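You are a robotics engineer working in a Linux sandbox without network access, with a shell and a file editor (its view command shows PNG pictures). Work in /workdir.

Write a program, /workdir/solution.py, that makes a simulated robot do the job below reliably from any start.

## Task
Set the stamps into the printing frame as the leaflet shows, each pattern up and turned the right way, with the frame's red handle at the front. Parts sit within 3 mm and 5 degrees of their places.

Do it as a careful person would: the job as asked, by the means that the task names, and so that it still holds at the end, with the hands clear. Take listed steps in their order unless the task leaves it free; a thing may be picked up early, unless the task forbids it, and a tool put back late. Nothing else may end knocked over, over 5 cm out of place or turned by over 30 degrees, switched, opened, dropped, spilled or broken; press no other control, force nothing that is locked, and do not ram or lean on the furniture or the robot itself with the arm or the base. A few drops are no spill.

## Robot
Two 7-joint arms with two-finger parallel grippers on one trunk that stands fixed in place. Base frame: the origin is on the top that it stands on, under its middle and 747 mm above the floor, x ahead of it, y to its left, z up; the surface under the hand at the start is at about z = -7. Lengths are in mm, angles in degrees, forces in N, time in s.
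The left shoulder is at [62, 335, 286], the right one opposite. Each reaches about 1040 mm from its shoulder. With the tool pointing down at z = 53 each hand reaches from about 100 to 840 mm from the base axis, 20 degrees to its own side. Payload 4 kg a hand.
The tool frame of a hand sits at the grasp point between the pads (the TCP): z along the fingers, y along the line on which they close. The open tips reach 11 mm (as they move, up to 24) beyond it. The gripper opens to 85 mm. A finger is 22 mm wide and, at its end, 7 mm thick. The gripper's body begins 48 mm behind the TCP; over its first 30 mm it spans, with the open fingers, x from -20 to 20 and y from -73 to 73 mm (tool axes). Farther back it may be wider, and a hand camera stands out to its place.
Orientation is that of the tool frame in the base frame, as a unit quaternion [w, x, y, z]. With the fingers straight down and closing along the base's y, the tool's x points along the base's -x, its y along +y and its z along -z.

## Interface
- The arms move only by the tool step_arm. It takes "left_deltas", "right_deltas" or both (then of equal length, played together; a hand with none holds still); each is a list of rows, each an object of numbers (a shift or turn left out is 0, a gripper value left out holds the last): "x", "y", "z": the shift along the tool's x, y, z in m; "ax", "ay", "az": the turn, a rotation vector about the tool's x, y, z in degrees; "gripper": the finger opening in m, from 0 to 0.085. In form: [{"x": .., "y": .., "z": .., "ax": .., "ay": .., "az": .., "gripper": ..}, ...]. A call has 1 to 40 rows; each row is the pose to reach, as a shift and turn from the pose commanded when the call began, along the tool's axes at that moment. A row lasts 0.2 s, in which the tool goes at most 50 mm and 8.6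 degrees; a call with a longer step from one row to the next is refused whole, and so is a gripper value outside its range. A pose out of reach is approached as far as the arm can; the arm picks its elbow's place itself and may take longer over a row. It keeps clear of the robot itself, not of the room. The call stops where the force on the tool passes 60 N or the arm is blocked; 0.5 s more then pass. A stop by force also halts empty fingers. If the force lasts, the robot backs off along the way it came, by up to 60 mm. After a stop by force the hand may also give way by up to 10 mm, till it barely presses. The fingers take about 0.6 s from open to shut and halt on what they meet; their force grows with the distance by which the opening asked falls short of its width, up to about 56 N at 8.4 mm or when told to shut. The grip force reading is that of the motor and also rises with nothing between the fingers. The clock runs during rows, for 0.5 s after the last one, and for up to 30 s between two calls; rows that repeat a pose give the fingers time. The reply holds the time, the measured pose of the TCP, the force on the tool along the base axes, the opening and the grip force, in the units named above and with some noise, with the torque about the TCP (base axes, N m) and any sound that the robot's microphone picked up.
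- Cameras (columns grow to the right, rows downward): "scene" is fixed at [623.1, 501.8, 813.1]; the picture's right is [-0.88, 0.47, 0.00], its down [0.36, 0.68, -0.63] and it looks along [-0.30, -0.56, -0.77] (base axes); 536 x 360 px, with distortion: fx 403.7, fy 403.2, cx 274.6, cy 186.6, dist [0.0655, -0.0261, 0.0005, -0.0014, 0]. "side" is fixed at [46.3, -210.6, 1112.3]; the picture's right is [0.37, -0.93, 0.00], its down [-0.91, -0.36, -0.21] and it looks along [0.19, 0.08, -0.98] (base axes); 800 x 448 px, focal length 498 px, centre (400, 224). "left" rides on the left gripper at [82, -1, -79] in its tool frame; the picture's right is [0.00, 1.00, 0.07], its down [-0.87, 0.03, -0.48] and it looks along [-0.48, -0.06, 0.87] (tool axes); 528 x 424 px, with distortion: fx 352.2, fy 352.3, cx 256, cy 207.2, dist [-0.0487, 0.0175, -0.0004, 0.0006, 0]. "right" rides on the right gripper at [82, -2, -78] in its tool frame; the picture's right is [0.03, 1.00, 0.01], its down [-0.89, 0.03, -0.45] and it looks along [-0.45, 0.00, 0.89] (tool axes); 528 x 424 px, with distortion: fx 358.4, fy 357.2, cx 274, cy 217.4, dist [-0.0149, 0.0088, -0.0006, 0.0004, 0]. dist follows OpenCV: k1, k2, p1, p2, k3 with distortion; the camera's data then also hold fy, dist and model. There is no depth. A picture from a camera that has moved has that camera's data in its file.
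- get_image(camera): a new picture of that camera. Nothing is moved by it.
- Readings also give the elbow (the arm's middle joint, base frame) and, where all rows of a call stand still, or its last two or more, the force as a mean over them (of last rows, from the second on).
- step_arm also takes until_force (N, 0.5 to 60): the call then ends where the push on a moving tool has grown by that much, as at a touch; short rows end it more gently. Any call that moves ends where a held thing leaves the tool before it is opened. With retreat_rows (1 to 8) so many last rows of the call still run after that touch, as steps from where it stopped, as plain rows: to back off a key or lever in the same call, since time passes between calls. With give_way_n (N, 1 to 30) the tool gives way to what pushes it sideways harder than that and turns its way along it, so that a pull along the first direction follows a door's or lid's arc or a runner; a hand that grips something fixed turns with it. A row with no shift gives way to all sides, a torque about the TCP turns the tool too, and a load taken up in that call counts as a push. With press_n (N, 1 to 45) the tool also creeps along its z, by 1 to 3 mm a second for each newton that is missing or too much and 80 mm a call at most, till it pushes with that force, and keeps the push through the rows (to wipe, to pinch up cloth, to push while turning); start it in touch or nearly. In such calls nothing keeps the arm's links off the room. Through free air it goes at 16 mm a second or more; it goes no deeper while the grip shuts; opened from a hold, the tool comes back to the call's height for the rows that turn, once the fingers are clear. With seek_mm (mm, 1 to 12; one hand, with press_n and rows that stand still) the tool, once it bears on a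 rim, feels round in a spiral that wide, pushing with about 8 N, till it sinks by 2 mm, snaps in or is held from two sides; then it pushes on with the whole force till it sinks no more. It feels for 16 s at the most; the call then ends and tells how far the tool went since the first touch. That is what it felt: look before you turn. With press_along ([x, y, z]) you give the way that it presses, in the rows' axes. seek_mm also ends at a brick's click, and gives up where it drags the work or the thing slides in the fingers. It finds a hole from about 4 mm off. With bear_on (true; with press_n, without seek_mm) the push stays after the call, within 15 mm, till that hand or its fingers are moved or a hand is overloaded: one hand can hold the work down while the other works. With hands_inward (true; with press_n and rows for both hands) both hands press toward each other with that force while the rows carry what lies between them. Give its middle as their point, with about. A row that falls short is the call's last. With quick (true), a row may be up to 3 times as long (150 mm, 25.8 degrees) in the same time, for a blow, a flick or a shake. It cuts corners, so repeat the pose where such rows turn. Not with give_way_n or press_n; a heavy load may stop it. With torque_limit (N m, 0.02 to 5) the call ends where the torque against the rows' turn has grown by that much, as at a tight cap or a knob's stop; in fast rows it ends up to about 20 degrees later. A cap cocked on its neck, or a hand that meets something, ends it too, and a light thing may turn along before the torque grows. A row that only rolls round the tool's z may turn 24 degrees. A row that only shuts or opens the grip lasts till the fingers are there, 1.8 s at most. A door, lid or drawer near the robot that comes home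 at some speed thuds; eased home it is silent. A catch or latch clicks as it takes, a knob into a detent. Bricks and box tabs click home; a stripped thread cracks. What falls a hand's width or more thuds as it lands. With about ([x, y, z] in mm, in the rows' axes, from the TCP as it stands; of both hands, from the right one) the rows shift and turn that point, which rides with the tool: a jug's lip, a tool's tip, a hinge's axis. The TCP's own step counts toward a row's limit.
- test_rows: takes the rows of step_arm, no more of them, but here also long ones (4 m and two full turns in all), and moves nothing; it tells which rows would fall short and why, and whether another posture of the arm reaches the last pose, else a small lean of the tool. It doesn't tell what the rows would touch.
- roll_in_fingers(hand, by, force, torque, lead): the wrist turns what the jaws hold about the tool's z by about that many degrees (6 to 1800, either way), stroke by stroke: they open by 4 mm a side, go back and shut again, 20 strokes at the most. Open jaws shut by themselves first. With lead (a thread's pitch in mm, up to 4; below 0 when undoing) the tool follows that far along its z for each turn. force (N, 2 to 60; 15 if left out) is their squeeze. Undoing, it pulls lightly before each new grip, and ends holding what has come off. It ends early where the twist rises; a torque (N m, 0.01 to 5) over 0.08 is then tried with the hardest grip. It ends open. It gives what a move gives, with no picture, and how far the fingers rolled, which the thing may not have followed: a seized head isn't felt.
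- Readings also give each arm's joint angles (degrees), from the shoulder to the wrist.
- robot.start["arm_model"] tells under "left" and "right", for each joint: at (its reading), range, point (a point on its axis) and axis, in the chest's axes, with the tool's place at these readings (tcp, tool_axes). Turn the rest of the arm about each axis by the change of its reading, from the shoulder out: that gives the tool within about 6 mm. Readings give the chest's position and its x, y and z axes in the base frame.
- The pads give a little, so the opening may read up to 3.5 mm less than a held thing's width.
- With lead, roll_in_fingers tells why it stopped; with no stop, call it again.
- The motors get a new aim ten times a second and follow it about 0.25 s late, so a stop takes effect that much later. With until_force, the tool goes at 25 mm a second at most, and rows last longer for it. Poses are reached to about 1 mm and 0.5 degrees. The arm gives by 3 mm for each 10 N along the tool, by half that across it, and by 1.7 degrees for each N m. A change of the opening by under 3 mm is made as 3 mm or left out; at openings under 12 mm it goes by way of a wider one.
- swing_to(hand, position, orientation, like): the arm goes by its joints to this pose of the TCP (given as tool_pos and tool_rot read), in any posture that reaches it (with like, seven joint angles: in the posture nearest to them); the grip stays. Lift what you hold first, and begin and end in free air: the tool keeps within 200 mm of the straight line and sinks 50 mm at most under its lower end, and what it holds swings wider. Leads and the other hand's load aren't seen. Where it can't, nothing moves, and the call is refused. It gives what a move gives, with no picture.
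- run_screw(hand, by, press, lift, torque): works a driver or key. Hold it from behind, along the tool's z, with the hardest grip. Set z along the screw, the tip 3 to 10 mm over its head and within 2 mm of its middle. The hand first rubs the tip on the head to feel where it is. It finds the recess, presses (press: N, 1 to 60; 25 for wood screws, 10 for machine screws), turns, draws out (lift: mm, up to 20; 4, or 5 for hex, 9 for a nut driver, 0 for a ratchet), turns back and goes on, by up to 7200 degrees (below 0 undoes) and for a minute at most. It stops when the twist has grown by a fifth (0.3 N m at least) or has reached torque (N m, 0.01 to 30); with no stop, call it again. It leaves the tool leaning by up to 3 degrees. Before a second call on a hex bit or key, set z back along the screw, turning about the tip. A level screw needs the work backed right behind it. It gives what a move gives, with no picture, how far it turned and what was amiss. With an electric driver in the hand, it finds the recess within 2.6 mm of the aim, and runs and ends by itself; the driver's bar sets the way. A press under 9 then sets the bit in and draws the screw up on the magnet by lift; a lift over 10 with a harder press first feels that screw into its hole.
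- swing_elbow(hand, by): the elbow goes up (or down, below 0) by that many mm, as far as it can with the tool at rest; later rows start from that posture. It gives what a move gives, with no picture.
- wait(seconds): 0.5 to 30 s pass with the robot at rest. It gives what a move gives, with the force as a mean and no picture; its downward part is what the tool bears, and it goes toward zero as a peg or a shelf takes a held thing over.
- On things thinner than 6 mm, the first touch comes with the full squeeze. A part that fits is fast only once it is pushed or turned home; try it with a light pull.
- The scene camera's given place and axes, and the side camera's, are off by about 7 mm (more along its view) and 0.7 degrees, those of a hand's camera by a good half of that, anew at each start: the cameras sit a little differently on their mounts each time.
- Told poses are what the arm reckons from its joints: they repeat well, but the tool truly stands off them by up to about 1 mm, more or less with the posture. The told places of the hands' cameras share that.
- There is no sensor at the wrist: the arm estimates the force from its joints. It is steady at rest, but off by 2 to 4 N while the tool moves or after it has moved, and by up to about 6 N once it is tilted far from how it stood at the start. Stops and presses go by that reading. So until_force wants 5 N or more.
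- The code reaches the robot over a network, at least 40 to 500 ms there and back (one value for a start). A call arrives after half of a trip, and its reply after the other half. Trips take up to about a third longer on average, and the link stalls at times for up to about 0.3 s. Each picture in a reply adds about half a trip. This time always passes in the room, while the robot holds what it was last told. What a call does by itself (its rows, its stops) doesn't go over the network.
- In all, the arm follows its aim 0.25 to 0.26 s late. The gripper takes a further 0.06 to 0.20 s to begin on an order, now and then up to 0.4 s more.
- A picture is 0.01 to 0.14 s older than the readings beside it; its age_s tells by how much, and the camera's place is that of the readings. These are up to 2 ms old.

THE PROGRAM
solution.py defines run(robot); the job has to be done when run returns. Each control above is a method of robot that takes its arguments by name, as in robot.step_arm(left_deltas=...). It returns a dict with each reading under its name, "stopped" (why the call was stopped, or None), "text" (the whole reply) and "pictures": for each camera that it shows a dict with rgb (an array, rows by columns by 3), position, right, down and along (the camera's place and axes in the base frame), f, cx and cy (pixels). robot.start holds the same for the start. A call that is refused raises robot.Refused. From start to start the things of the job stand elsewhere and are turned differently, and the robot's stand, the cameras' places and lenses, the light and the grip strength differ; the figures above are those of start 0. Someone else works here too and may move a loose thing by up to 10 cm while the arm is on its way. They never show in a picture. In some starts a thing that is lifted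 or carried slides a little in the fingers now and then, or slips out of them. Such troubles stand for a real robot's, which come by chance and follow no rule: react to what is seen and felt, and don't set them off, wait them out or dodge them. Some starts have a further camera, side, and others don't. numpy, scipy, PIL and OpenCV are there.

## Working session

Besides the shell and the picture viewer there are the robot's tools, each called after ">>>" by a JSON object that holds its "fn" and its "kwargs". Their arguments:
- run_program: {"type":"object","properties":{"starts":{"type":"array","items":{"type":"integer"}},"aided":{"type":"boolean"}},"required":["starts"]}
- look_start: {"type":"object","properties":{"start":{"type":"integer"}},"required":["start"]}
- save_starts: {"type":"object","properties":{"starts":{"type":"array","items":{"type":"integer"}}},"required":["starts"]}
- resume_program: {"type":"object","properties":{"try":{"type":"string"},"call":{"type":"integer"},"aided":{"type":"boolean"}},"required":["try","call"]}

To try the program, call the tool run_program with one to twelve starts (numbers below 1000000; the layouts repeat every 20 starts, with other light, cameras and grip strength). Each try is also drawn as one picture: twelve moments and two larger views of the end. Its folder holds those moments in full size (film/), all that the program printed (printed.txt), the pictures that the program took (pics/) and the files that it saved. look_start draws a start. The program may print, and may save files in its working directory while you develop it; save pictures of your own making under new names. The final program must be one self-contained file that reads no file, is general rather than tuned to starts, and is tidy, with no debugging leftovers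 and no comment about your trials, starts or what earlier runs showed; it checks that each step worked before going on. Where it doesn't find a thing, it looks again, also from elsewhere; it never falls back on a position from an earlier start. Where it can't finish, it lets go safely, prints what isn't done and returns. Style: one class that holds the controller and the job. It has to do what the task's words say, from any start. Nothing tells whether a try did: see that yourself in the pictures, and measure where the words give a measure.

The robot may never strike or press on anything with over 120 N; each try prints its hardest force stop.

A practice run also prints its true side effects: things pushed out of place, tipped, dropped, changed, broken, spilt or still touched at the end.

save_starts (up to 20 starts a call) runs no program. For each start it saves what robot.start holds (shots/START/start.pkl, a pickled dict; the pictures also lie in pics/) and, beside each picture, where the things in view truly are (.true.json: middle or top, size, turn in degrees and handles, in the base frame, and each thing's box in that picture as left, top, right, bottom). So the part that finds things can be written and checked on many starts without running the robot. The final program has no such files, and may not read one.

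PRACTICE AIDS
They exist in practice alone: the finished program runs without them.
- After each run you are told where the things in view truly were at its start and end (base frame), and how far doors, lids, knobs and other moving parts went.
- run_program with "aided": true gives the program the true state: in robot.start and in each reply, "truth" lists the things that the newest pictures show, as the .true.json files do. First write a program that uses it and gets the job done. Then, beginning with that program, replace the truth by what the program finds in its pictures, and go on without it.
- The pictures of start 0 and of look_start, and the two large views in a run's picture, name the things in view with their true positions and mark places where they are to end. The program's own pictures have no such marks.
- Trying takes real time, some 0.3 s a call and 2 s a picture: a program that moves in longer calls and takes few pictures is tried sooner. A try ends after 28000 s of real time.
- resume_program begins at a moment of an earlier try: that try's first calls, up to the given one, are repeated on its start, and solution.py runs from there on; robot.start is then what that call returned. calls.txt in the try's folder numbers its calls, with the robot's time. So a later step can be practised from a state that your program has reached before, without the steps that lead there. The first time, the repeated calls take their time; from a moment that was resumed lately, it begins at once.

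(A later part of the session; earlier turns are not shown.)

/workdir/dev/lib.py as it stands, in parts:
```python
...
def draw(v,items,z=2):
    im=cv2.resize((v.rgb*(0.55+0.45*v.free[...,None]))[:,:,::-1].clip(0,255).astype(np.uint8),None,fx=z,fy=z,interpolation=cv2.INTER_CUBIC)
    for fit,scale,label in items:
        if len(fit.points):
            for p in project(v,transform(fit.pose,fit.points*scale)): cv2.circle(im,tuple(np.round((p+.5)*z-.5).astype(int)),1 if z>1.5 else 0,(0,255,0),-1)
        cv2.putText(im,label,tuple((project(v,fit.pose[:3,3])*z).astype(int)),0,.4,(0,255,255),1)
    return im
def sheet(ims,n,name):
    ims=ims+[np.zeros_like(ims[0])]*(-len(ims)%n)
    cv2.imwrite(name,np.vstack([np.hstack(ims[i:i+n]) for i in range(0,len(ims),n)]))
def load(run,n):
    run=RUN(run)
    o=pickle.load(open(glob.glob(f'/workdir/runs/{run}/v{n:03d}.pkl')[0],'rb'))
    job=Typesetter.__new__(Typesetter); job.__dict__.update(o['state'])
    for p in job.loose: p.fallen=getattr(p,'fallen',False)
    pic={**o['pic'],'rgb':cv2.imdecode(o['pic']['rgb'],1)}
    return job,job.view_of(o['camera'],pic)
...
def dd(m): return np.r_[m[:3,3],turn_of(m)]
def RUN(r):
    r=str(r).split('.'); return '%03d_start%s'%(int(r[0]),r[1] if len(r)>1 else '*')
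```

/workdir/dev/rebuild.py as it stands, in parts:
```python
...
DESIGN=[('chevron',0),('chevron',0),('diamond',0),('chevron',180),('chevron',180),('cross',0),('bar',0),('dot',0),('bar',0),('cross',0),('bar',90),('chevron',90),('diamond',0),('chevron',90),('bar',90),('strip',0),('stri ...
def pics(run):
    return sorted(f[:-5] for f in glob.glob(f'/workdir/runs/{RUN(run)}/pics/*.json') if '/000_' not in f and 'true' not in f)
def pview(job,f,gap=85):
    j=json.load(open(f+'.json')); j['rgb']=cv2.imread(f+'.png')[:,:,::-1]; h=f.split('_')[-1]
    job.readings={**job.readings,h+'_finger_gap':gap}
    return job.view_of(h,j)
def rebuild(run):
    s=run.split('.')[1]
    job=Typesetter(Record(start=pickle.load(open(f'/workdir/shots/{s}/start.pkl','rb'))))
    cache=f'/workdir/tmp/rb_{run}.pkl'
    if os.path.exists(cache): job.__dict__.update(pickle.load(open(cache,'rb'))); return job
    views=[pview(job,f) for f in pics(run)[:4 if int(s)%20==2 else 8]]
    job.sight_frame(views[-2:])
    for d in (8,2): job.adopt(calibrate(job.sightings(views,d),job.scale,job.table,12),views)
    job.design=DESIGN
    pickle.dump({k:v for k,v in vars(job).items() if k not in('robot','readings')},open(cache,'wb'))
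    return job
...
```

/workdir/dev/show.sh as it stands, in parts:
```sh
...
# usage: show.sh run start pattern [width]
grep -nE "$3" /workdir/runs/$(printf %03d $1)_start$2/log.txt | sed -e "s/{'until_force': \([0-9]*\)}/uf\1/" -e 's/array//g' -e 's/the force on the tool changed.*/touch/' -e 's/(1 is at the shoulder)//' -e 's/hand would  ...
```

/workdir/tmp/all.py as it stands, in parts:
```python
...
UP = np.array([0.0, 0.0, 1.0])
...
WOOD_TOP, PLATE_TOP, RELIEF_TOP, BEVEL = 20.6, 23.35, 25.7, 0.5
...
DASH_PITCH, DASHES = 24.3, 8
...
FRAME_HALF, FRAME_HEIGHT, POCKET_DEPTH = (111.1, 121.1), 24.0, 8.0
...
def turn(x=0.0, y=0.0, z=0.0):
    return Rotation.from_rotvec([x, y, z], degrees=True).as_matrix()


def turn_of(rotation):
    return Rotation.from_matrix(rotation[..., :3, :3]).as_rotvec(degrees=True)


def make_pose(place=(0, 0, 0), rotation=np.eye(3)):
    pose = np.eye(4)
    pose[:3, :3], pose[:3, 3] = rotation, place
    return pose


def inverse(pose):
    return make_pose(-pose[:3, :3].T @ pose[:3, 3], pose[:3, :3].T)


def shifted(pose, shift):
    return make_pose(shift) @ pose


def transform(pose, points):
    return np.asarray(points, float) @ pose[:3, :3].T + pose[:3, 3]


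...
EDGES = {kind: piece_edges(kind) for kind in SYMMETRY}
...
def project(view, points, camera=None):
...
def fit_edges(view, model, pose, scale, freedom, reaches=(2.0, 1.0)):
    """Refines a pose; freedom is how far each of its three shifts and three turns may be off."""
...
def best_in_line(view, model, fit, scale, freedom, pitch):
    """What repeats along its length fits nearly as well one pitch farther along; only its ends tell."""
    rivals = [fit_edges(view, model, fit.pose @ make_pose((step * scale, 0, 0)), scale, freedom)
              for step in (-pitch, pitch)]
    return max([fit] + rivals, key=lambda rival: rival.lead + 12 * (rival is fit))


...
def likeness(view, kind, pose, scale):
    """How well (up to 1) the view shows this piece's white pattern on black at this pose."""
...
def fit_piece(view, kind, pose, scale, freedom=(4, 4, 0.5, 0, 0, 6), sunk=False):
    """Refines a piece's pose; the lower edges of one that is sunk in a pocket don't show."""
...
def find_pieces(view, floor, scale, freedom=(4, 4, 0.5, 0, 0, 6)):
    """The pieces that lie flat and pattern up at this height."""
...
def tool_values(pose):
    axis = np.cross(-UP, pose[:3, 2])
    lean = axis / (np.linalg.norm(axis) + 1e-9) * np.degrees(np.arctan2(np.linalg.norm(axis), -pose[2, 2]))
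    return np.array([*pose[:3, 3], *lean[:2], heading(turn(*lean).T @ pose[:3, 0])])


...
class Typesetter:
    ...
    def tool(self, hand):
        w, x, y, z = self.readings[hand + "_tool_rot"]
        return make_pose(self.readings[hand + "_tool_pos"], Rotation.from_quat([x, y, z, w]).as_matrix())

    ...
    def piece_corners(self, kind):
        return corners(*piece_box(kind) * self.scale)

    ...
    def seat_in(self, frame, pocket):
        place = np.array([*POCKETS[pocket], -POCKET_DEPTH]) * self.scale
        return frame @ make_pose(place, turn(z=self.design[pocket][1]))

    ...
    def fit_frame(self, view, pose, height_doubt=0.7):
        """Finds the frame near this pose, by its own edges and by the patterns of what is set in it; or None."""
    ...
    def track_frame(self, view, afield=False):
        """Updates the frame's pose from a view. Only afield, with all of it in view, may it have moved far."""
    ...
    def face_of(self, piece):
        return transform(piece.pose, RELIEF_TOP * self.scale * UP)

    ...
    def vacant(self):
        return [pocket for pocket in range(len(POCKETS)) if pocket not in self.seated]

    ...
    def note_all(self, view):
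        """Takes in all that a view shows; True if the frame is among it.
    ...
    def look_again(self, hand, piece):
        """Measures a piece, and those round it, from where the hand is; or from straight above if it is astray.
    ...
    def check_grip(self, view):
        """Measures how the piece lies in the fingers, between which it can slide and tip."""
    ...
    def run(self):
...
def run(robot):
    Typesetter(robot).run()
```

```bash
cd /workdir/dev && cat > t_rp.py <<'EOF'
from rebuild import *
job=rebuild('25.10019'); job.seated=set(range(17))
P=pics('25.10019')[-4:]
show=lambda: print('  vacant',job.vacant(),[(p.kind,p.fallen,dd(inverse(job.frame)@p.pose).round(1),round(p.quality,2),round(p.likeness,2)) for p in job.loose])
job.note_all(pview(job,P[0])); show()
for f in P[1:]:
    v=pview(job,f); job.look_at=lambda *a,**k: v
    if job.loose:
        piece=min(job.loose,key=lambda p:np.linalg.norm(project(v,job.face_of(p))-[264,170])); job.look_again('left',piece); show()
EOF
OMP_NUM_THREADS=1 python t_rp.py
cat > t_seat.py <<'EOF'
from rebuild import *
import re, multiprocessing as mp
def fits(job,v,p):
    kind=DESIGN[p][0]; seat=job.seat_in(job.frame,p); out=[]
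    for above in (POCKET_DEPTH,PLATE_TOP):
        m=EDGES[kind][EDGES[kind][:,2]>above]; fr=(3,3,1.5,0,0,3)
        f=fit_edges(v,m,seat,job.scale,fr,(3.,1.))
        if kind=='strip': f=best_in_line(v,m,f,job.scale,fr,DASH_PITCH)
        miss=inverse(seat)@f.pose
        out+=[f.quality,likeness(v,kind,f.pose,job.scale),np.linalg.norm(miss[:3,3]),np.linalg.norm(turn_of(miss))]
    return out
def one(run):
    res=[]
    if run.startswith('25'):
        job=rebuild(run); job.seated=set(range(17)); v=pview(job,pics(run)[-4 if '10019' in run else -1]); job.track_frame(v,True)
        return [(run,'far',p,fits(job,v,p)) for p in range(17)]
    n=None
    for l in open(f'/workdir/runs/{RUN(run)}/log.txt'):
        w=l.split()
        if w[:1]==['look']: n=int(w[1]); job=None
        if w[:1] in(['seat'],['final']):
            if job is None:
                job,v=load(run,n); job.home=job.frame; job.seated.add(int(w[1])); job.track_frame(v,w[0]=='final')
            res.append((run,'near' if w[0]=='seat' else 'far',int(w[1]),fits(job,v,int(w[1]))))
    return res
runs=['22.%d'%s for s in (23,25,26,27,28,29,30,31,32,34)]+['25.%d'%s for s in (1000,2001,3002,4004,5013,6015,7016,8017,9018,10019,11007,12008)]
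R=sum(mp.Pool(4).map(one,runs),[])
for k in('near','far'):
    S=[r for r in R if r[1]==k]; A=np.array([r[3] for r in S]); print(k,len(A)); print(np.percentile(A,[0,1,10,50,90,99,100],axis=0))
    for c,sg in((4,1),(5,1),(6,-1)):
        for i in np.argsort(sg*A[:,c])[:3]: print('  ',c,S[i][:3],A[i])
EOF
OMP_NUM_THREADS=1 python t_seat.py
```

```text
  vacant [7, 9] [('dot', False, array([-1.8, -6.8,  7.9, -5. , 18. , 90.3]), np.float64(0.68), 0.98), ('cross', False, array([ 80.7,   3.5,   5. ,   2.1, -11.1,  90.1]), np.float64(0.63), 0.99)]
  vacant [] [('cross', False, array([ 81.8,   3.8,   5.4,   2. , -11.2,  90.1]), np.float64(0.63), 0.99), ('dot', False, array([  6.3,   5. ,  -2.3,  -3.2, -20.8,  89.4]), np.float64(0.78), 0.99)]
  vacant [9] [('dot', False, array([  6.3,   5. ,  -2.4,  -3.2, -20.8,  89.3]), np.float64(0.78), 0.99), ('cross', False, array([ 85.5,   7.5,   7.9,   2.1, -26.5,  89.6]), np.float64(0.63), 0.97)]
  vacant [] [('dot', False, array([  6. ,   4.2,  -2.3,  -3.3, -20.7,  89.2]), np.float64(0.78), 0.99), ('cross', False, array([ 86.2,   8.1,   9.8,   2.9, -27.8,  89.6]), np.float64(0.68), 0.97)]multiprocessing.pool.RemoteTraceback: 
"""
Traceback (most recent call last):
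  File "/workdir/dev/t_seat.py", line 15, in one
    job=rebuild(run); job.seated=set(range(17)); v=pview(job,pics(run)[-4 if '10019' in run else -1]); job.track_frame(v,True)
  File "/workdir/dev/rebuild.py", line 17, in rebuild
    for d in (8,2): job.adopt(calibrate(job.sightings(views,d),job.scale,job.table,12),views)
                              ~~~~~~~~~^^^^^^^^^^^^^^^^^^^^^^^^^^^^^^^^^^^^^^^^^^^^^^^
  File "/workdir/tmp/all.py", line 660, in calibrate
    result = optimize.least_squares(misses, np.zeros(len(start)), max_nfev=40, ftol=1e-4)
  File "/workdir/tmp/all.py", line 654, in misses
    cameras = [view.told @ guess.mounts[view.hand] @ sway for view, sway in zip(views, guess.sway)]
                                        ^^^^^^^^^
AttributeError: 'types.SimpleNamespace' object has no attribute 'hand'
"""

The above exception was the direct cause of the following exception:

Traceback (most recent call last):
  File "/workdir/dev/t_seat.py", line 27, in <module>
    R=sum(mp.Pool(4).map(one,runs),[])
          ~~~~~~~~~~~~~~^^^^^^^^^^
AttributeError: 'types.SimpleNamespace' object has no attribute 'hand'
```

```bash
cd /workdir/dev && ls ../runs/025_start3002/pics/*.png | head -14 | xargs -n1 basename | paste -s; ls ../runs/025_start*/pics/*scene.png | grep -v 000_; rm -f ../tmp/rb_25.3002.pkl; sed -i 's|    views=\[pview(job,f) for f in pics(run)\[:4 if int(s)%20==2 else 8\]\]|    P=pics(run); k=max([i+1 for i,f in enumerate(P) if f.endswith(("scene","side"))],default=0); views=[pview(job,f) for f in P[k:][:4 if int(s)%20==2 else 8]]|' rebuild.py && OMP_NUM_THREADS=1 python t_seat.py
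```

```text
000_left.png	000_right.png	000_scene.png	000_side.png	006_right.png	010_right.png	013_right.png	017_right.png	021_right.png	028_right.png	032_right.png	035_right.png	039_right.png	042_right.png
../runs/025_start1000/pics/008_scene.png
near 170
[[0.67 0.9  0.31 0.   0.94 0.89 0.14 0.  ]
 [0.71 0.9  0.38 0.   0.99 0.91 0.24 0.  ]
 [0.78 0.93 0.55 0.02 1.   0.93 0.43 0.02]
 [0.89 0.95 0.81 0.08 1.   0.96 0.68 0.08]
 [0.98 0.97 1.28 0.28 1.   0.97 1.07 0.27]
 [1.   0.98 1.94 0.46 1.   0.98 1.86 0.44]
 [1.   0.98 2.41 0.53 1.   0.98 1.91 0.45]]
   4 ('22.34', 'near', 5) [0.67 0.95 0.63 0.41 0.94 0.95 0.65 0.44]
   4 ('22.26', 'near', 15) [0.94 0.96 1.64 0.07 0.99 0.97 0.9  0.06]
   4 ('22.30', 'near', 16) [0.97 0.96 1.44 0.27 0.99 0.96 1.37 0.27]
   5 ('22.31', 'near', 12) [0.89 0.9  0.66 0.16 1.   0.89 0.9  0.03]
   5 ('22.31', 'near', 4) [0.88 0.92 0.71 0.02 1.   0.91 0.75 0.  ]
   5 ('22.29', 'near', 8) [0.94 0.92 1.11 0.28 1.   0.91 0.54 0.29]
   6 ('22.34', 'near', 16) [0.87 0.96 2.41 0.02 1.   0.97 1.91 0.02]
   6 ('22.31', 'near', 15) [0.95 0.96 1.81 0.04 1.   0.97 1.91 0.04]
   6 ('22.27', 'near', 16) [0.8  0.96 2.   0.   1.   0.96 1.83 0.03]
far 374
[[0.57 0.96 0.06 0.   0.98 0.96 0.09 0.  ]
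 [0.65 0.96 0.22 0.   1.   0.97 0.12 0.  ]
 [0.72 0.97 0.4  0.02 1.   0.98 0.27 0.01]
 [0.83 0.99 0.7  0.12 1.   0.99 0.57 0.07]
 [0.97 0.99 1.08 0.37 1.   0.99 1.61 0.23]
 [1.   1.   1.5  0.66 1.   1.   2.25 0.48]
 [1.   1.   2.22 0.82 1.   1.   2.74 0.87]]
   4 ('25.12008', 'far', 15) [0.78 0.98 2.22 0.82 0.98 0.98 2.2  0.87]
   4 ('25.11007', 'far', 5) [0.84 0.99 0.37 0.13 1.   0.99 0.32 0.13]
   4 ('25.11007', 'far', 6) [0.76 0.99 0.98 0.07 1.   0.99 0.6  0.12]
   5 ('25.10019', 'far', 15) [0.98 0.96 0.96 0.01 1.   0.96 1.6  0.03]
   5 ('22.26', 'far', 9) [0.79 0.96 0.06 0.64 1.   0.96 0.39 0.02]
   5 ('22.26', 'far', 4) [0.95 0.96 0.44 0.   1.   0.96 0.24 0.02]
   6 ('25.2001', 'far', 16) [0.99 0.97 1.22 0.03 1.   0.98 2.74 0.06]
   6 ('25.4004', 'far', 16) [0.86 0.98 1.5  0.02 1.   0.99 2.43 0.03]
   6 ('22.27', 'far', 16) [0.99 0.97 1.1  0.09 1.   0.98 2.31 0.1 ]
```

```bash
cd /workdir/dev && python - <<'EOF'
s=open('t_seat.py').read()
a=s.index('def fits'); b=s.index('def one')
s=s[:a]+'''def fits(job,v,p):
    kind=DESIGN[p][0]; seat0=job.seat_in(job.frame,p); out=[]
    face=transform(seat0,25*UP); sight=v.camera[:3,3]-face
    t=(0,2.3) if kind=='strip' else [(12,0),(-12,0),(0,12),(0,-12)][p%4]
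    for seat in (seat0,shifted(seat0,-8*sight/sight[2]),seat0@inverse(make_pose(4*UP,turn(*t)))):
        m=EDGES[kind][EDGES[kind][:,2]>PLATE_TOP]; fr=(3,3,0.8,0,0,3)
        f=fit_edges(v,m,seat,job.scale,fr,(3.,1.))
        if kind=='strip': f=best_in_line(v,m,f,job.scale,fr,DASH_PITCH)
        miss=inverse(seat)@f.pose
        out+=[f.quality,likeness(v,kind,f.pose,job.scale),np.linalg.norm(miss[:3,3])]
    return out
'''+s[b:s.index("    for c,sg")]+'''    for q in(.62,.8): print('pass',q,[((A[:,i]>q)&(A[:,i+1]>.72)&(A[:,i+2]<3)).mean().round(3) for i in(0,3,6)])
'''
open('t_seat2.py','w').write(s)
EOF
OMP_NUM_THREADS=1 python t_seat2.py
```

```text
near 170
[[0.91 0.89 0.13 0.41 0.75 0.26 0.02 0.   0.44]
 [0.98 0.91 0.23 0.47 0.77 0.35 0.15 0.   0.51]
 [1.   0.93 0.4  0.61 0.84 0.53 0.25 0.   1.29]
 [1.   0.96 0.68 0.84 0.91 1.17 0.76 0.75 2.81]
 [1.   0.97 0.96 0.94 0.94 1.75 0.93 0.93 5.06]
 [1.   0.98 1.51 0.98 0.96 2.03 0.97 0.95 6.14]
 [1.   0.98 1.6  1.   0.96 2.11 1.   0.97 6.44]]
pass 0.62 [np.float64(1.0), np.float64(0.894), np.float64(0.259)]
pass 0.8 [np.float64(1.0), np.float64(0.671), np.float64(0.218)]
far 374
[[0.95 0.96 0.06 0.92 0.89 0.13 0.31 0.   0.27]
 [0.98 0.97 0.09 0.94 0.94 0.19 0.44 0.43 0.8 ]
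 [1.   0.98 0.25 0.96 0.96 0.37 0.95 0.94 1.91]
 [1.   0.99 0.56 1.   0.98 0.64 1.   0.97 4.59]
 [1.   0.99 0.91 1.   0.99 0.92 1.   0.99 5.37]
 [1.   1.   1.11 1.   0.99 1.14 1.   0.99 6.04]
 [1.   1.   2.23 1.   0.99 1.6  1.   0.99 6.4 ]]
pass 0.62 [np.float64(1.0), np.float64(1.0), np.float64(0.163)]
pass 0.8 [np.float64(1.0), np.float64(1.0), np.float64(0.163)]
```

```bash
cd /workdir/dev && python - <<'EOF'
s=open('t_seat.py').read()
a=s.index('def fits'); b=s.index('def one')
s=s[:a]+'''VAR=[(POCKET_DEPTH,1.5,0),(PLATE_TOP,1.5,0),(PLATE_TOP,1.5,1.5),(PLATE_TOP,-1,0),(PLATE_TOP,-1,1),(PLATE_TOP,-1,2)]
def fits(job,v,p):
    kind=DESIGN[p][0]; seat0=job.seat_in(job.frame,p); out=[]
    face=transform(seat0,25*UP); sight=v.camera[:3,3]-face
    t=(0,2.3*(-1)**p) if kind=='strip' else [(12,0),(-12,0),(0,12),(0,-12)][p%4]
    for above,z,tl in VAR:
      if z<0: z=(240/np.linalg.norm(sight))**2; tl*=z
      for seat in (seat0,shifted(seat0,-8*sight/sight[2]),seat0@inverse(make_pose(4*UP,turn(*t)))):
        m=EDGES[kind][EDGES[kind][:,2]>above]; fr=(3,3,z,tl*(kind!='strip'),tl,3)
        f=fit_edges(v,m,seat,job.scale,fr,(3.,1.))
        miss=inverse(seat)@f.pose; c=job.piece_corners(kind)[1::2]
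        out.append([f.quality,likeness(v,kind,f.pose,job.scale),np.linalg.norm(transform(miss,c)-c,axis=1).max(),kind=='strip'])
    return out
'''+s[b:s.index("for k in(")]+'''
pickle.dump(R,open('../tmp/seat3.pkl','wb'))
for k in('near','far'):
  S=[r for r in R if r[1]==k]; A0=np.array([r[3] for r in S]).reshape(len(S),len(VAR),3,4)
  for st in (0,1):
    A=A0[A0[:,0,0,3]==st]; print(k,'strip' if st else 'stamp')
    for i,var in enumerate(VAR):
        B=A[:,i]; print('  ',var,'qmin %.2f miss'%B[:,0,0].min(),np.percentile(B[:,0,2],[50,99,100]),'pass',((B[...,0]>(.62 if i==0 else .8))&(B[...,1]>.72)&(B[...,2]<3)).mean(0))
'''
open('t_seat3.py','w').write(s)
EOF
OMP_NUM_THREADS=1 python t_seat3.py
```

```text
near stamp
   (8.0, 1.5, 0) qmin 0.67 miss [0.83 1.37 1.44] pass [1. 0. 0.]
   (23.35, 1.5, 0) qmin 0.94 miss [0.71 1.13 1.22] pass [1.   0.49 0.  ]
   (23.35, 1.5, 1.5) qmin 1.00 miss [0.75 1.15 1.22] pass [1.   0.45 0.  ]
   (23.35, -1, 0) qmin 0.94 miss [0.74 1.28 1.37] pass [1.   0.02 0.  ]
   (23.35, -1, 1) qmin 1.00 miss [0.83 1.73 2.1 ] pass [1. 0. 0.]
   (23.35, -1, 2) qmin 1.00 miss [0.9  2.02 2.31] pass [1. 0. 0.]
near strip
   (8.0, 1.5, 0) qmin 0.80 miss [1.57 2.34 2.41] pass [1.   0.15 1.  ]
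   (23.35, 1.5, 0) qmin 0.99 miss [1.37 1.92 1.92] pass [1. 1. 1.]
   (23.35, 1.5, 1.5) qmin 0.99 miss [1.51 2.19 2.2 ] pass [1.   0.1  0.05]
   (23.35, -1, 0) qmin 0.99 miss [1.43 1.99 2.  ] pass [1.  0.5 1. ]
   (23.35, -1, 1) qmin 0.99 miss [1.74 2.36 2.37] pass [1. 0. 0.]
   (23.35, -1, 2) qmin 0.99 miss [1.76 2.39 2.4 ] pass [1. 0. 0.]
far stamp
   (8.0, 1.5, 0) qmin 0.57 miss [0.75 1.46 1.72] pass [0.99 0.94 0.03]
   (23.35, 1.5, 0) qmin 1.00 miss [0.56 1.07 1.23] pass [1.   1.   0.02]
   (23.35, 1.5, 1.5) qmin 1.00 miss [0.57 1.06 1.15] pass [1.   1.   0.02]
   (23.35, -1, 0) qmin 1.00 miss [0.55 1.04 1.17] pass [1.   1.   0.03]
   (23.35, -1, 1) qmin 1.00 miss [0.55 1.04 1.16] pass [1.   1.   0.03]
   (23.35, -1, 2) qmin 1.00 miss [0.55 1.05 1.16] pass [1.   1.   0.03]
far strip
   (8.0, 1.5, 0) qmin 0.74 miss [0.83 2.66 3.37] pass [0.98 0.5  0.52]
   (23.35, 1.5, 0) qmin 0.98 miss [1.98 3.14 3.41] pass [0.98 0.98 0.57]
   (23.35, 1.5, 1.5) qmin 0.99 miss [2.21 3.42 3.6 ] pass [0.93 0.43 0.07]
   (23.35, -1, 0) qmin 0.95 miss [0.71 2.45 3.45] pass [0.98 0.98 0.45]
   (23.35, -1, 1) qmin 0.95 miss [0.84 2.46 3.31] pass [0.98 0.98 0.59]
   (23.35, -1, 2) qmin 0.95 miss [1.25 2.94 3.33] pass [0.98 0.98 0.39]
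```

```bash
cd /workdir/dev && cat > t_s4.py <<'EOF'
from rebuild import *
R=pickle.load(open('../tmp/seat3.pkl','rb'))
for k in('near','far'):
  S=[r for r in R if r[1]==k]; A0=np.array([r[3] for r in S]).reshape(len(S),6,3,4)
  for st in (0,1):
    for i in (4,5):
      B=A0[A0[:,0,0,3]==st][:,i]
      print(k,st,i,[((B[...,0]>.8)&(B[...,1]>.72)&(B[...,2]<t)).mean(0) for t in (3,3.5,4)])
for j in np.argsort(-A0[:,4,0,2])[:4]: print(S[j][:3],A0[j,4,0])
job=rebuild('25.12008'); job.seated=set(range(17)); v=pview(job,pics('25.12008')[-1]); print(job.table,job.scale,job.frame[:3,3]); job.track_frame(v,True); print(job.frame[:3,3],turn_of(job.frame))
f=job.fit_frame(v,job.frame); g=fit_piece(v,'strip',job.seat_in(job.frame,15),job.scale,(3,3,1.5,0,0,3),sunk=True); print(dd(inverse(job.seat_in(job.frame,15))@g.pose))
cv2.imwrite('../tmp/pv.png',draw(v,[(f,job.scale,''),(g,job.scale,'')],1.6))
EOF
OMP_NUM_THREADS=1 python t_s4.py
```

```text
near 0 4 [array([1., 0., 0.]), array([1.  , 0.03, 0.  ]), array([1.  , 0.16, 0.01])]
near 0 5 [array([1., 0., 0.]), array([1.  , 0.03, 0.  ]), array([1.  , 0.17, 0.01])]
near 1 4 [array([1., 0., 0.]), array([1., 0., 0.]), array([1., 0., 0.])]
near 1 5 [array([1., 0., 0.]), array([1., 0., 0.]), array([1., 0., 0.])]
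far 0 4 [array([1.  , 1.  , 0.03]), array([1.  , 1.  , 0.05]), array([1.  , 1.  , 0.09])]
far 0 5 [array([1.  , 1.  , 0.03]), array([1.  , 1.  , 0.04]), array([1.  , 1.  , 0.09])]
far 1 4 [array([0.98, 0.98, 0.59]), array([1.  , 1.  , 0.86]), array([1.  , 1.  , 0.95])]
far 1 5 [array([0.98, 0.98, 0.39]), array([1.  , 0.98, 0.84]), array([1.  , 1.  , 0.98])]
('25.12008', 'far', 15) [0.99 0.98 3.31 1.  ]
('25.4004', 'far', 16) [0.98 0.98 1.34 1.  ]
('22.32', 'far', 16) [0.98 0.98 1.29 1.  ]
('25.9018', 'far', 15) [0.98 0.98 1.24 1.  ]
0.3863555845326797 0.9836822027478548 [ 322.48 -139.78   23.99]
[ 322.23 -139.09   24.41] [  0.1   -0.09 -88.85]
[ 1.58  1.53  0.27  0.   -0.    0.82]
```

View /workdir/tmp/pv.png

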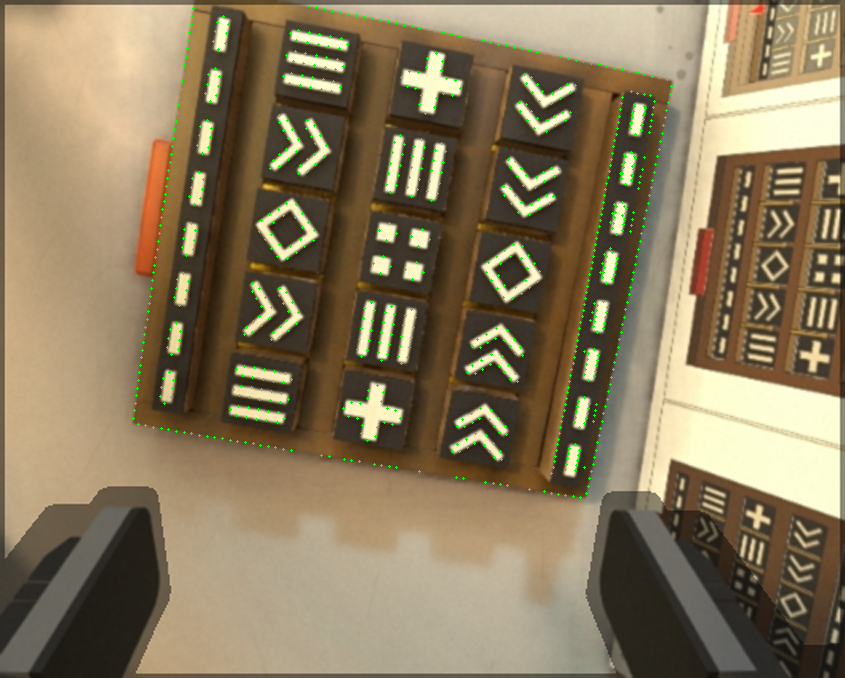

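```bash
cd /workdir/dev && cat > t_s5.py <<'EOF'
from rebuild import *
job=rebuild('25.12008'); job.seated=set(range(15)); P=pics('25.12008'); v=pview(job,P[-1]); job.track_frame(v,True)
ims=[]
for f in P[-8:]:
    v=pview(job,f,22 if f!=P[-1] else 85); ok=job.track_frame(v)
    for p in (15,16):
        seat=job.seat_in(job.frame,p); g=fit_edges(v,EDGES['strip'][EDGES['strip'][:,2]>8],seat,job.scale,(3,3,4,0,3,3),(3.,1.))
        print(f[-9:],ok,p,'q %.2f'%g.quality,dd(inverse(seat)@g.pose))
    im=cv2.resize(cv2.imread(f+'.png'),None,fx=.85,fy=.85); cv2.putText(im,f[-9:],(5,20),0,.7,(0,0,255),2); ims.append(im)
sheet(ims,4,'../tmp/pv.png')
EOF
OMP_NUM_THREADS=1 python t_s5.py; tail -52 ../runs/025_start12008/calls.txt | paste - - - -
```

```text
/396_left True 15 q 0.56 [ 0.08 -0.81 -1.57  0.   -0.09  0.06]
/396_left True 16 q 0.50 [-2.49  4.45  1.84 -0.    0.16 -0.05]
404_right False 15 q 0.00 [0. 0. 0. 0. 0. 0.]
404_right False 16 q 0.00 [0. 0. 0. 0. 0. 0.]
411_right True 15 q 0.39 [ 0.21  0.4   5.3  -0.   -1.71 -0.  ]
411_right True 16 q 0.00 [0. 0. 0. 0. 0. 0.]
417_right True 15 q 0.92 [ 1.38  0.23  1.36  0.   -1.77  0.02]
417_right True 16 q 0.00 [0. 0. 0. 0. 0. 0.]
421_right False 15 q 0.00 [0. 0. 0. 0. 0. 0.]
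421_right False 16 q 0.00 [0. 0. 0. 0. 0. 0.]
429_right True 15 q 0.00 [0. 0. 0. 0. 0. 0.]
429_right True 16 q 0.20 [-1.52 -1.58  2.94  0.    0.19  0.79]
435_right True 15 q 0.00 [0. 0. 0. 0. 0. 0.]
435_right True 16 q 0.97 [ 0.02  0.4  -0.42  0.    0.15 -0.05]
438_right True 15 q 0.78 [ 1.99  1.29  1.37  0.   -0.87  0.47]
438_right True 16 q 0.99 [-0.07  0.62  0.03  0.    0.14 -0.07]
345 506.8 s swing_elbow	346 506.8 s test_rows	347 509.4 s step_arm	348 509.4 s get_image
349 509.6 s test_rows	350 514.1 s step_arm	351 515.1 s step_arm	352 516.2 s step_arm
353 517.4 s step_arm	354 517.4 s get_image	355 518.0 s test_rows	356 521.9 s step_arm
357 524.1 s swing_elbow	358 526.8 s step_arm	359 526.9 s test_rows	360 531.0 s step_arm
361 531.0 s get_image	362 533.2 s step_arm	363 534.5 s step_arm	364 535.7 s step_arm
365 537.0 s step_arm	366 537.0 s test_rows	367 540.2 s step_arm	368 540.2 s get_image
369 540.4 s test_rows	370 545.0 s step_arm	371 546.6 s step_arm	372 547.7 s step_arm
373 548.8 s step_arm	374 548.9 s get_image	375 549.2 s test_rows	376 552.2 s step_arm
377 555.3 s step_arm	378 555.3 s get_image	379 556.8 s step_arm	380 558.2 s step_arm
381 559.5 s step_arm	382 560.7 s step_arm	383 560.7 s test_rows	384 563.9 s step_arm
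385 563.9 s get_image	386 564.1 s test_rows	387 568.7 s step_arm	388 569.9 s step_arm
389 571.4 s step_arm	390 572.7 s step_arm	391 572.8 s get_image	392 572.9 s test_rows
393 574.9 s step_arm	394 575.0 s get_image	395 576.3 s test_rows	396 579.8 s step_arm
```

View /workdir/tmp/pv.png

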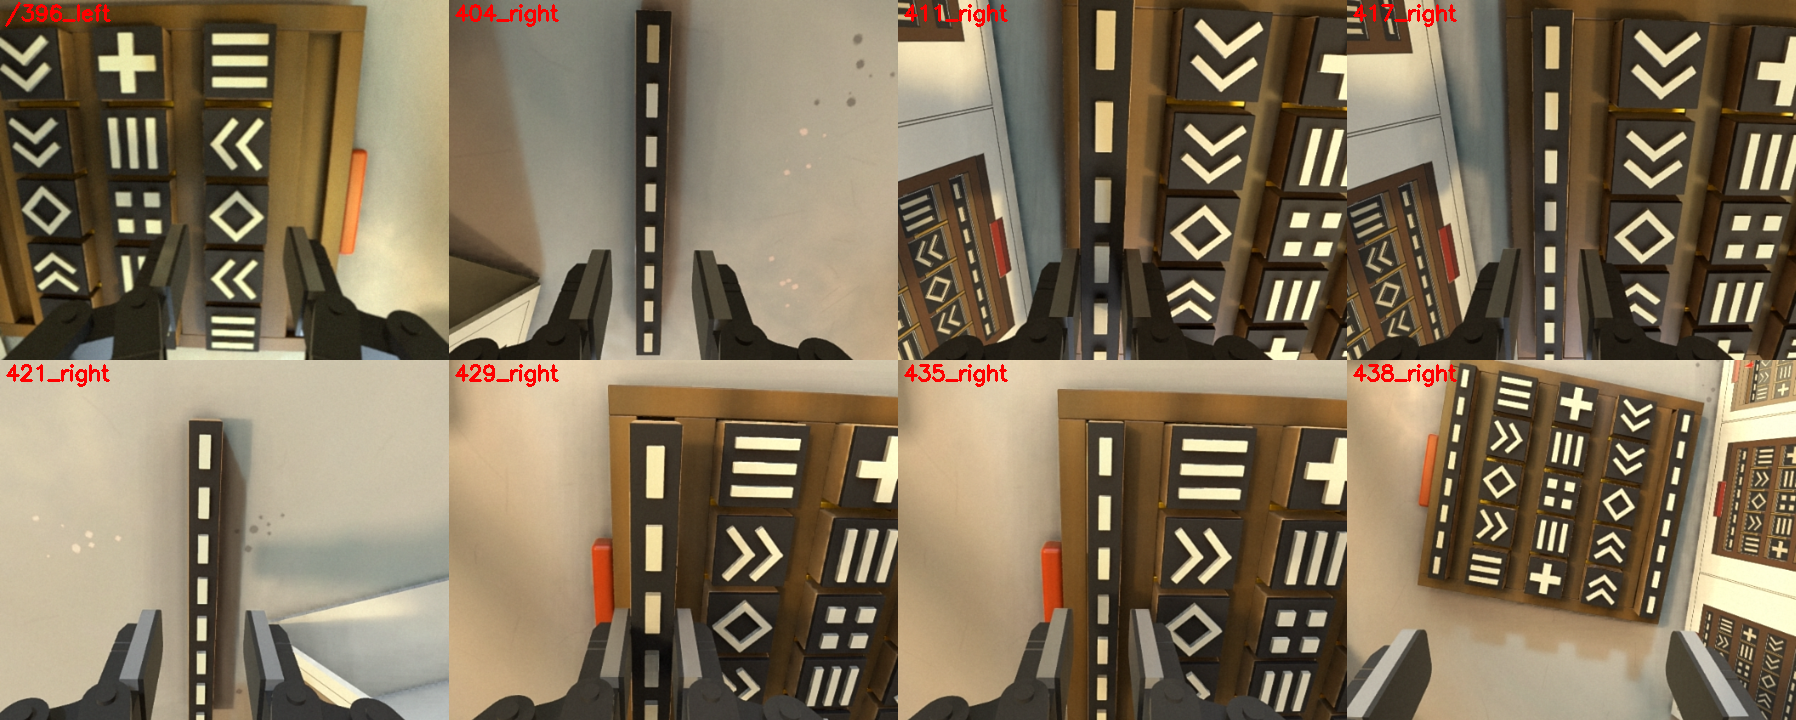

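```bash
cd /workdir/dev && cat > t_s6.py <<'EOF'
from rebuild import *
job=rebuild('25.12008'); job.seated=set(range(15)); P=pics('25.12008'); v=pview(job,P[-1]); job.track_frame(v,True)
v0=pview(job,P[-7],32); ps=find_pieces(v0,job.table,job.scale); print([(p.kind,dd(inverse(p.pose)@v0.tool)) for p in ps])
v=pview(job,P[-6],15.5); job.track_frame(v); seat=job.seat_in(job.frame,15); f0=job.frame.copy()
print('tool in seat',dd(inverse(seat)@v.tool), tool_values(inverse(seat)@v.tool))
pose=shifted(seat,(job.table+57-seat[2,3])*UP)
job.held=Record(kind='strip',hand='right',grip=inverse(pose)@v.tool,width=16*job.scale)
print(job.check_grip(v)); pose=v.tool@inverse(job.held.grip); print('strip in seat',dd(inverse(seat)@pose),'grip',job.held.grip[:3,3])
g=fit_piece(v,'strip',pose,job.scale,(3,.7,3,.3,4,.3)); print(g.quality,g.likeness,dd(inverse(seat)@g.pose))
v2=pview(job,P[-5],22); job.track_frame(v2); print('frame moved',dd(inverse(f0)@job.frame)); seat=job.seat_in(job.frame,15)
print('tool after',dd(inverse(seat)@v2.tool))
h=fit_piece(v2,'strip',seat,job.scale,(3,3,6,0,6,3),sunk=True); h=fit_piece(v2,'strip',h.pose,job.scale,(3,3,6,0,6,3),sunk=True); print(dd(inverse(seat)@h.pose))
sheet([draw(v,[(g,job.scale,'')],1.6),draw(v2,[(h,job.scale,'')],1.6)],2,'../tmp/pv.png')
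EOF
OMP_NUM_THREADS=1 python t_s6.py; cd ..; for s in 28 34 31; do grep -B12 -A4 -E "^insert 15" runs/022_start$s/log.txt | sed -e "s/{'until_force': \([0-9]*\)}/uf\1/" -e 's/the force on the tool changed.*/touch/' -e 's/  */ /g' | grep -E "grip|uf|seat" | cut -c1-170; done
```

```text
[('strip', array([   0.49,    1.4 ,   89.69,    0.09, -179.91,   -0.16]))]
tool in seat [   0.95    2.74   78.   -179.26    0.67    0.64] [ 0.95  2.74 78.    0.74  0.41 -0.43]
True
strip in seat [-0.55  2.65 41.52 -0.1   0.81 -0.3 ] grip [ 0.99  0.03 36.5 ]
1.0 0.9079092144966125 [-0.55  2.73 41.46  0.03  0.78 -0.32]
frame moved [ 0.29  2.17  1.71  0.73  0.09 -0.68]
tool after [  2.48   0.11  77.09 179.87  -0.49   0.83]
[ 1.4   0.24  1.41  0.   -1.82  0.03]
 grip q 0.96 l 0.91 [0.2 -0.2 0.1 0.0 -0.3 -0.1]
 play #370 t=563 r 19 (393.3 -148.2 53.5 | -89.0 t0) e [-0.8 -0.3 -0.3 -0.1 0.4 -0.2] F [-1.3, -0.4, -0.6] gap 16.0 j7 -118.8 uf22 
 play #371 t=564 r 2 (392.5 -148.5 48.1 | -89.2 t0) e [0.0 0.7 1.4 0.0 0.0 0.2] F [-5.1, 0.2, 4.2] gap 15.5 j7 -118.7 uf10 
seat 15 q 0.87 l 0.96 [-1.1 0.3 -1.3 0.0 0.0 -0.1]
 grip q 0.99 l 0.92 [-0.7 -0.1 -0.6 -0.1 0.4 0.1]
 play #372 t=558 l 19 (390.0 -51.5 55.1 | 73.1 t0) e [0.1 -0.1 1.0 -0.1 0.1 -0.1] F [-0.6, -1.6, -0.5] gap 16.8 j7 -94.6 uf22 
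 play #373 t=560 l 3 (390.1 -51.6 49.2 | 73.1 t0) e [0.1 0.1 1.1 0.0 0.0 0.0] F [-0.8, -2.1, 3.3] gap 16.8 j7 -94.3 uf10 
seat 15 q 0.96 l 0.96 [0.5 0.1 -1.1 0.0 -0.0 -0.1]
 play #353 t=590 r 3 (467.4 83.1 50.0 | 102.9 t12) e [-0.3 -1.5 8.3 -0.1 0.5 0.1] F [1.1, -1.6, 0.4] gap 16.0 j7 47.7 uf10 stopped in row 3 (right hand): touch
 play #354 t=592 r 3 (467.1 81.6 50.0 | 102.9 t12) e [-0.6 0.7 8.3 0.1 0.1 0.2] F [2.3, 0.1, -0.2] gap 16.0 j7 47.7 uf10 stopped in row 3 (right hand): touch
 grip q 1.00 l 0.89 [-0.0 -0.0 0.1 -0.0 0.1 -0.1]
 play #360 t=600 r 19 (466.4 81.0 55.3 | 103.1 t13) e [-0.7 -0.1 0.2 -0.2 0.3 -0.2] F [-2.4, 0.1, -0.3] gap 16.0 j7 48.4 uf22 
 play #361 t=601 r 3 (465.7 80.9 49.7 | 102.8 t12) e [0.0 -0.1 1.1 0.0 -0.0 0.2] F [-4.0, 0.2, 1.1] gap 16.0 j7 48.4 uf10 
seat 15 q 0.95 l 0.96 [0.9 0.1 -1.6 0.0 0.0 -0.0]
```

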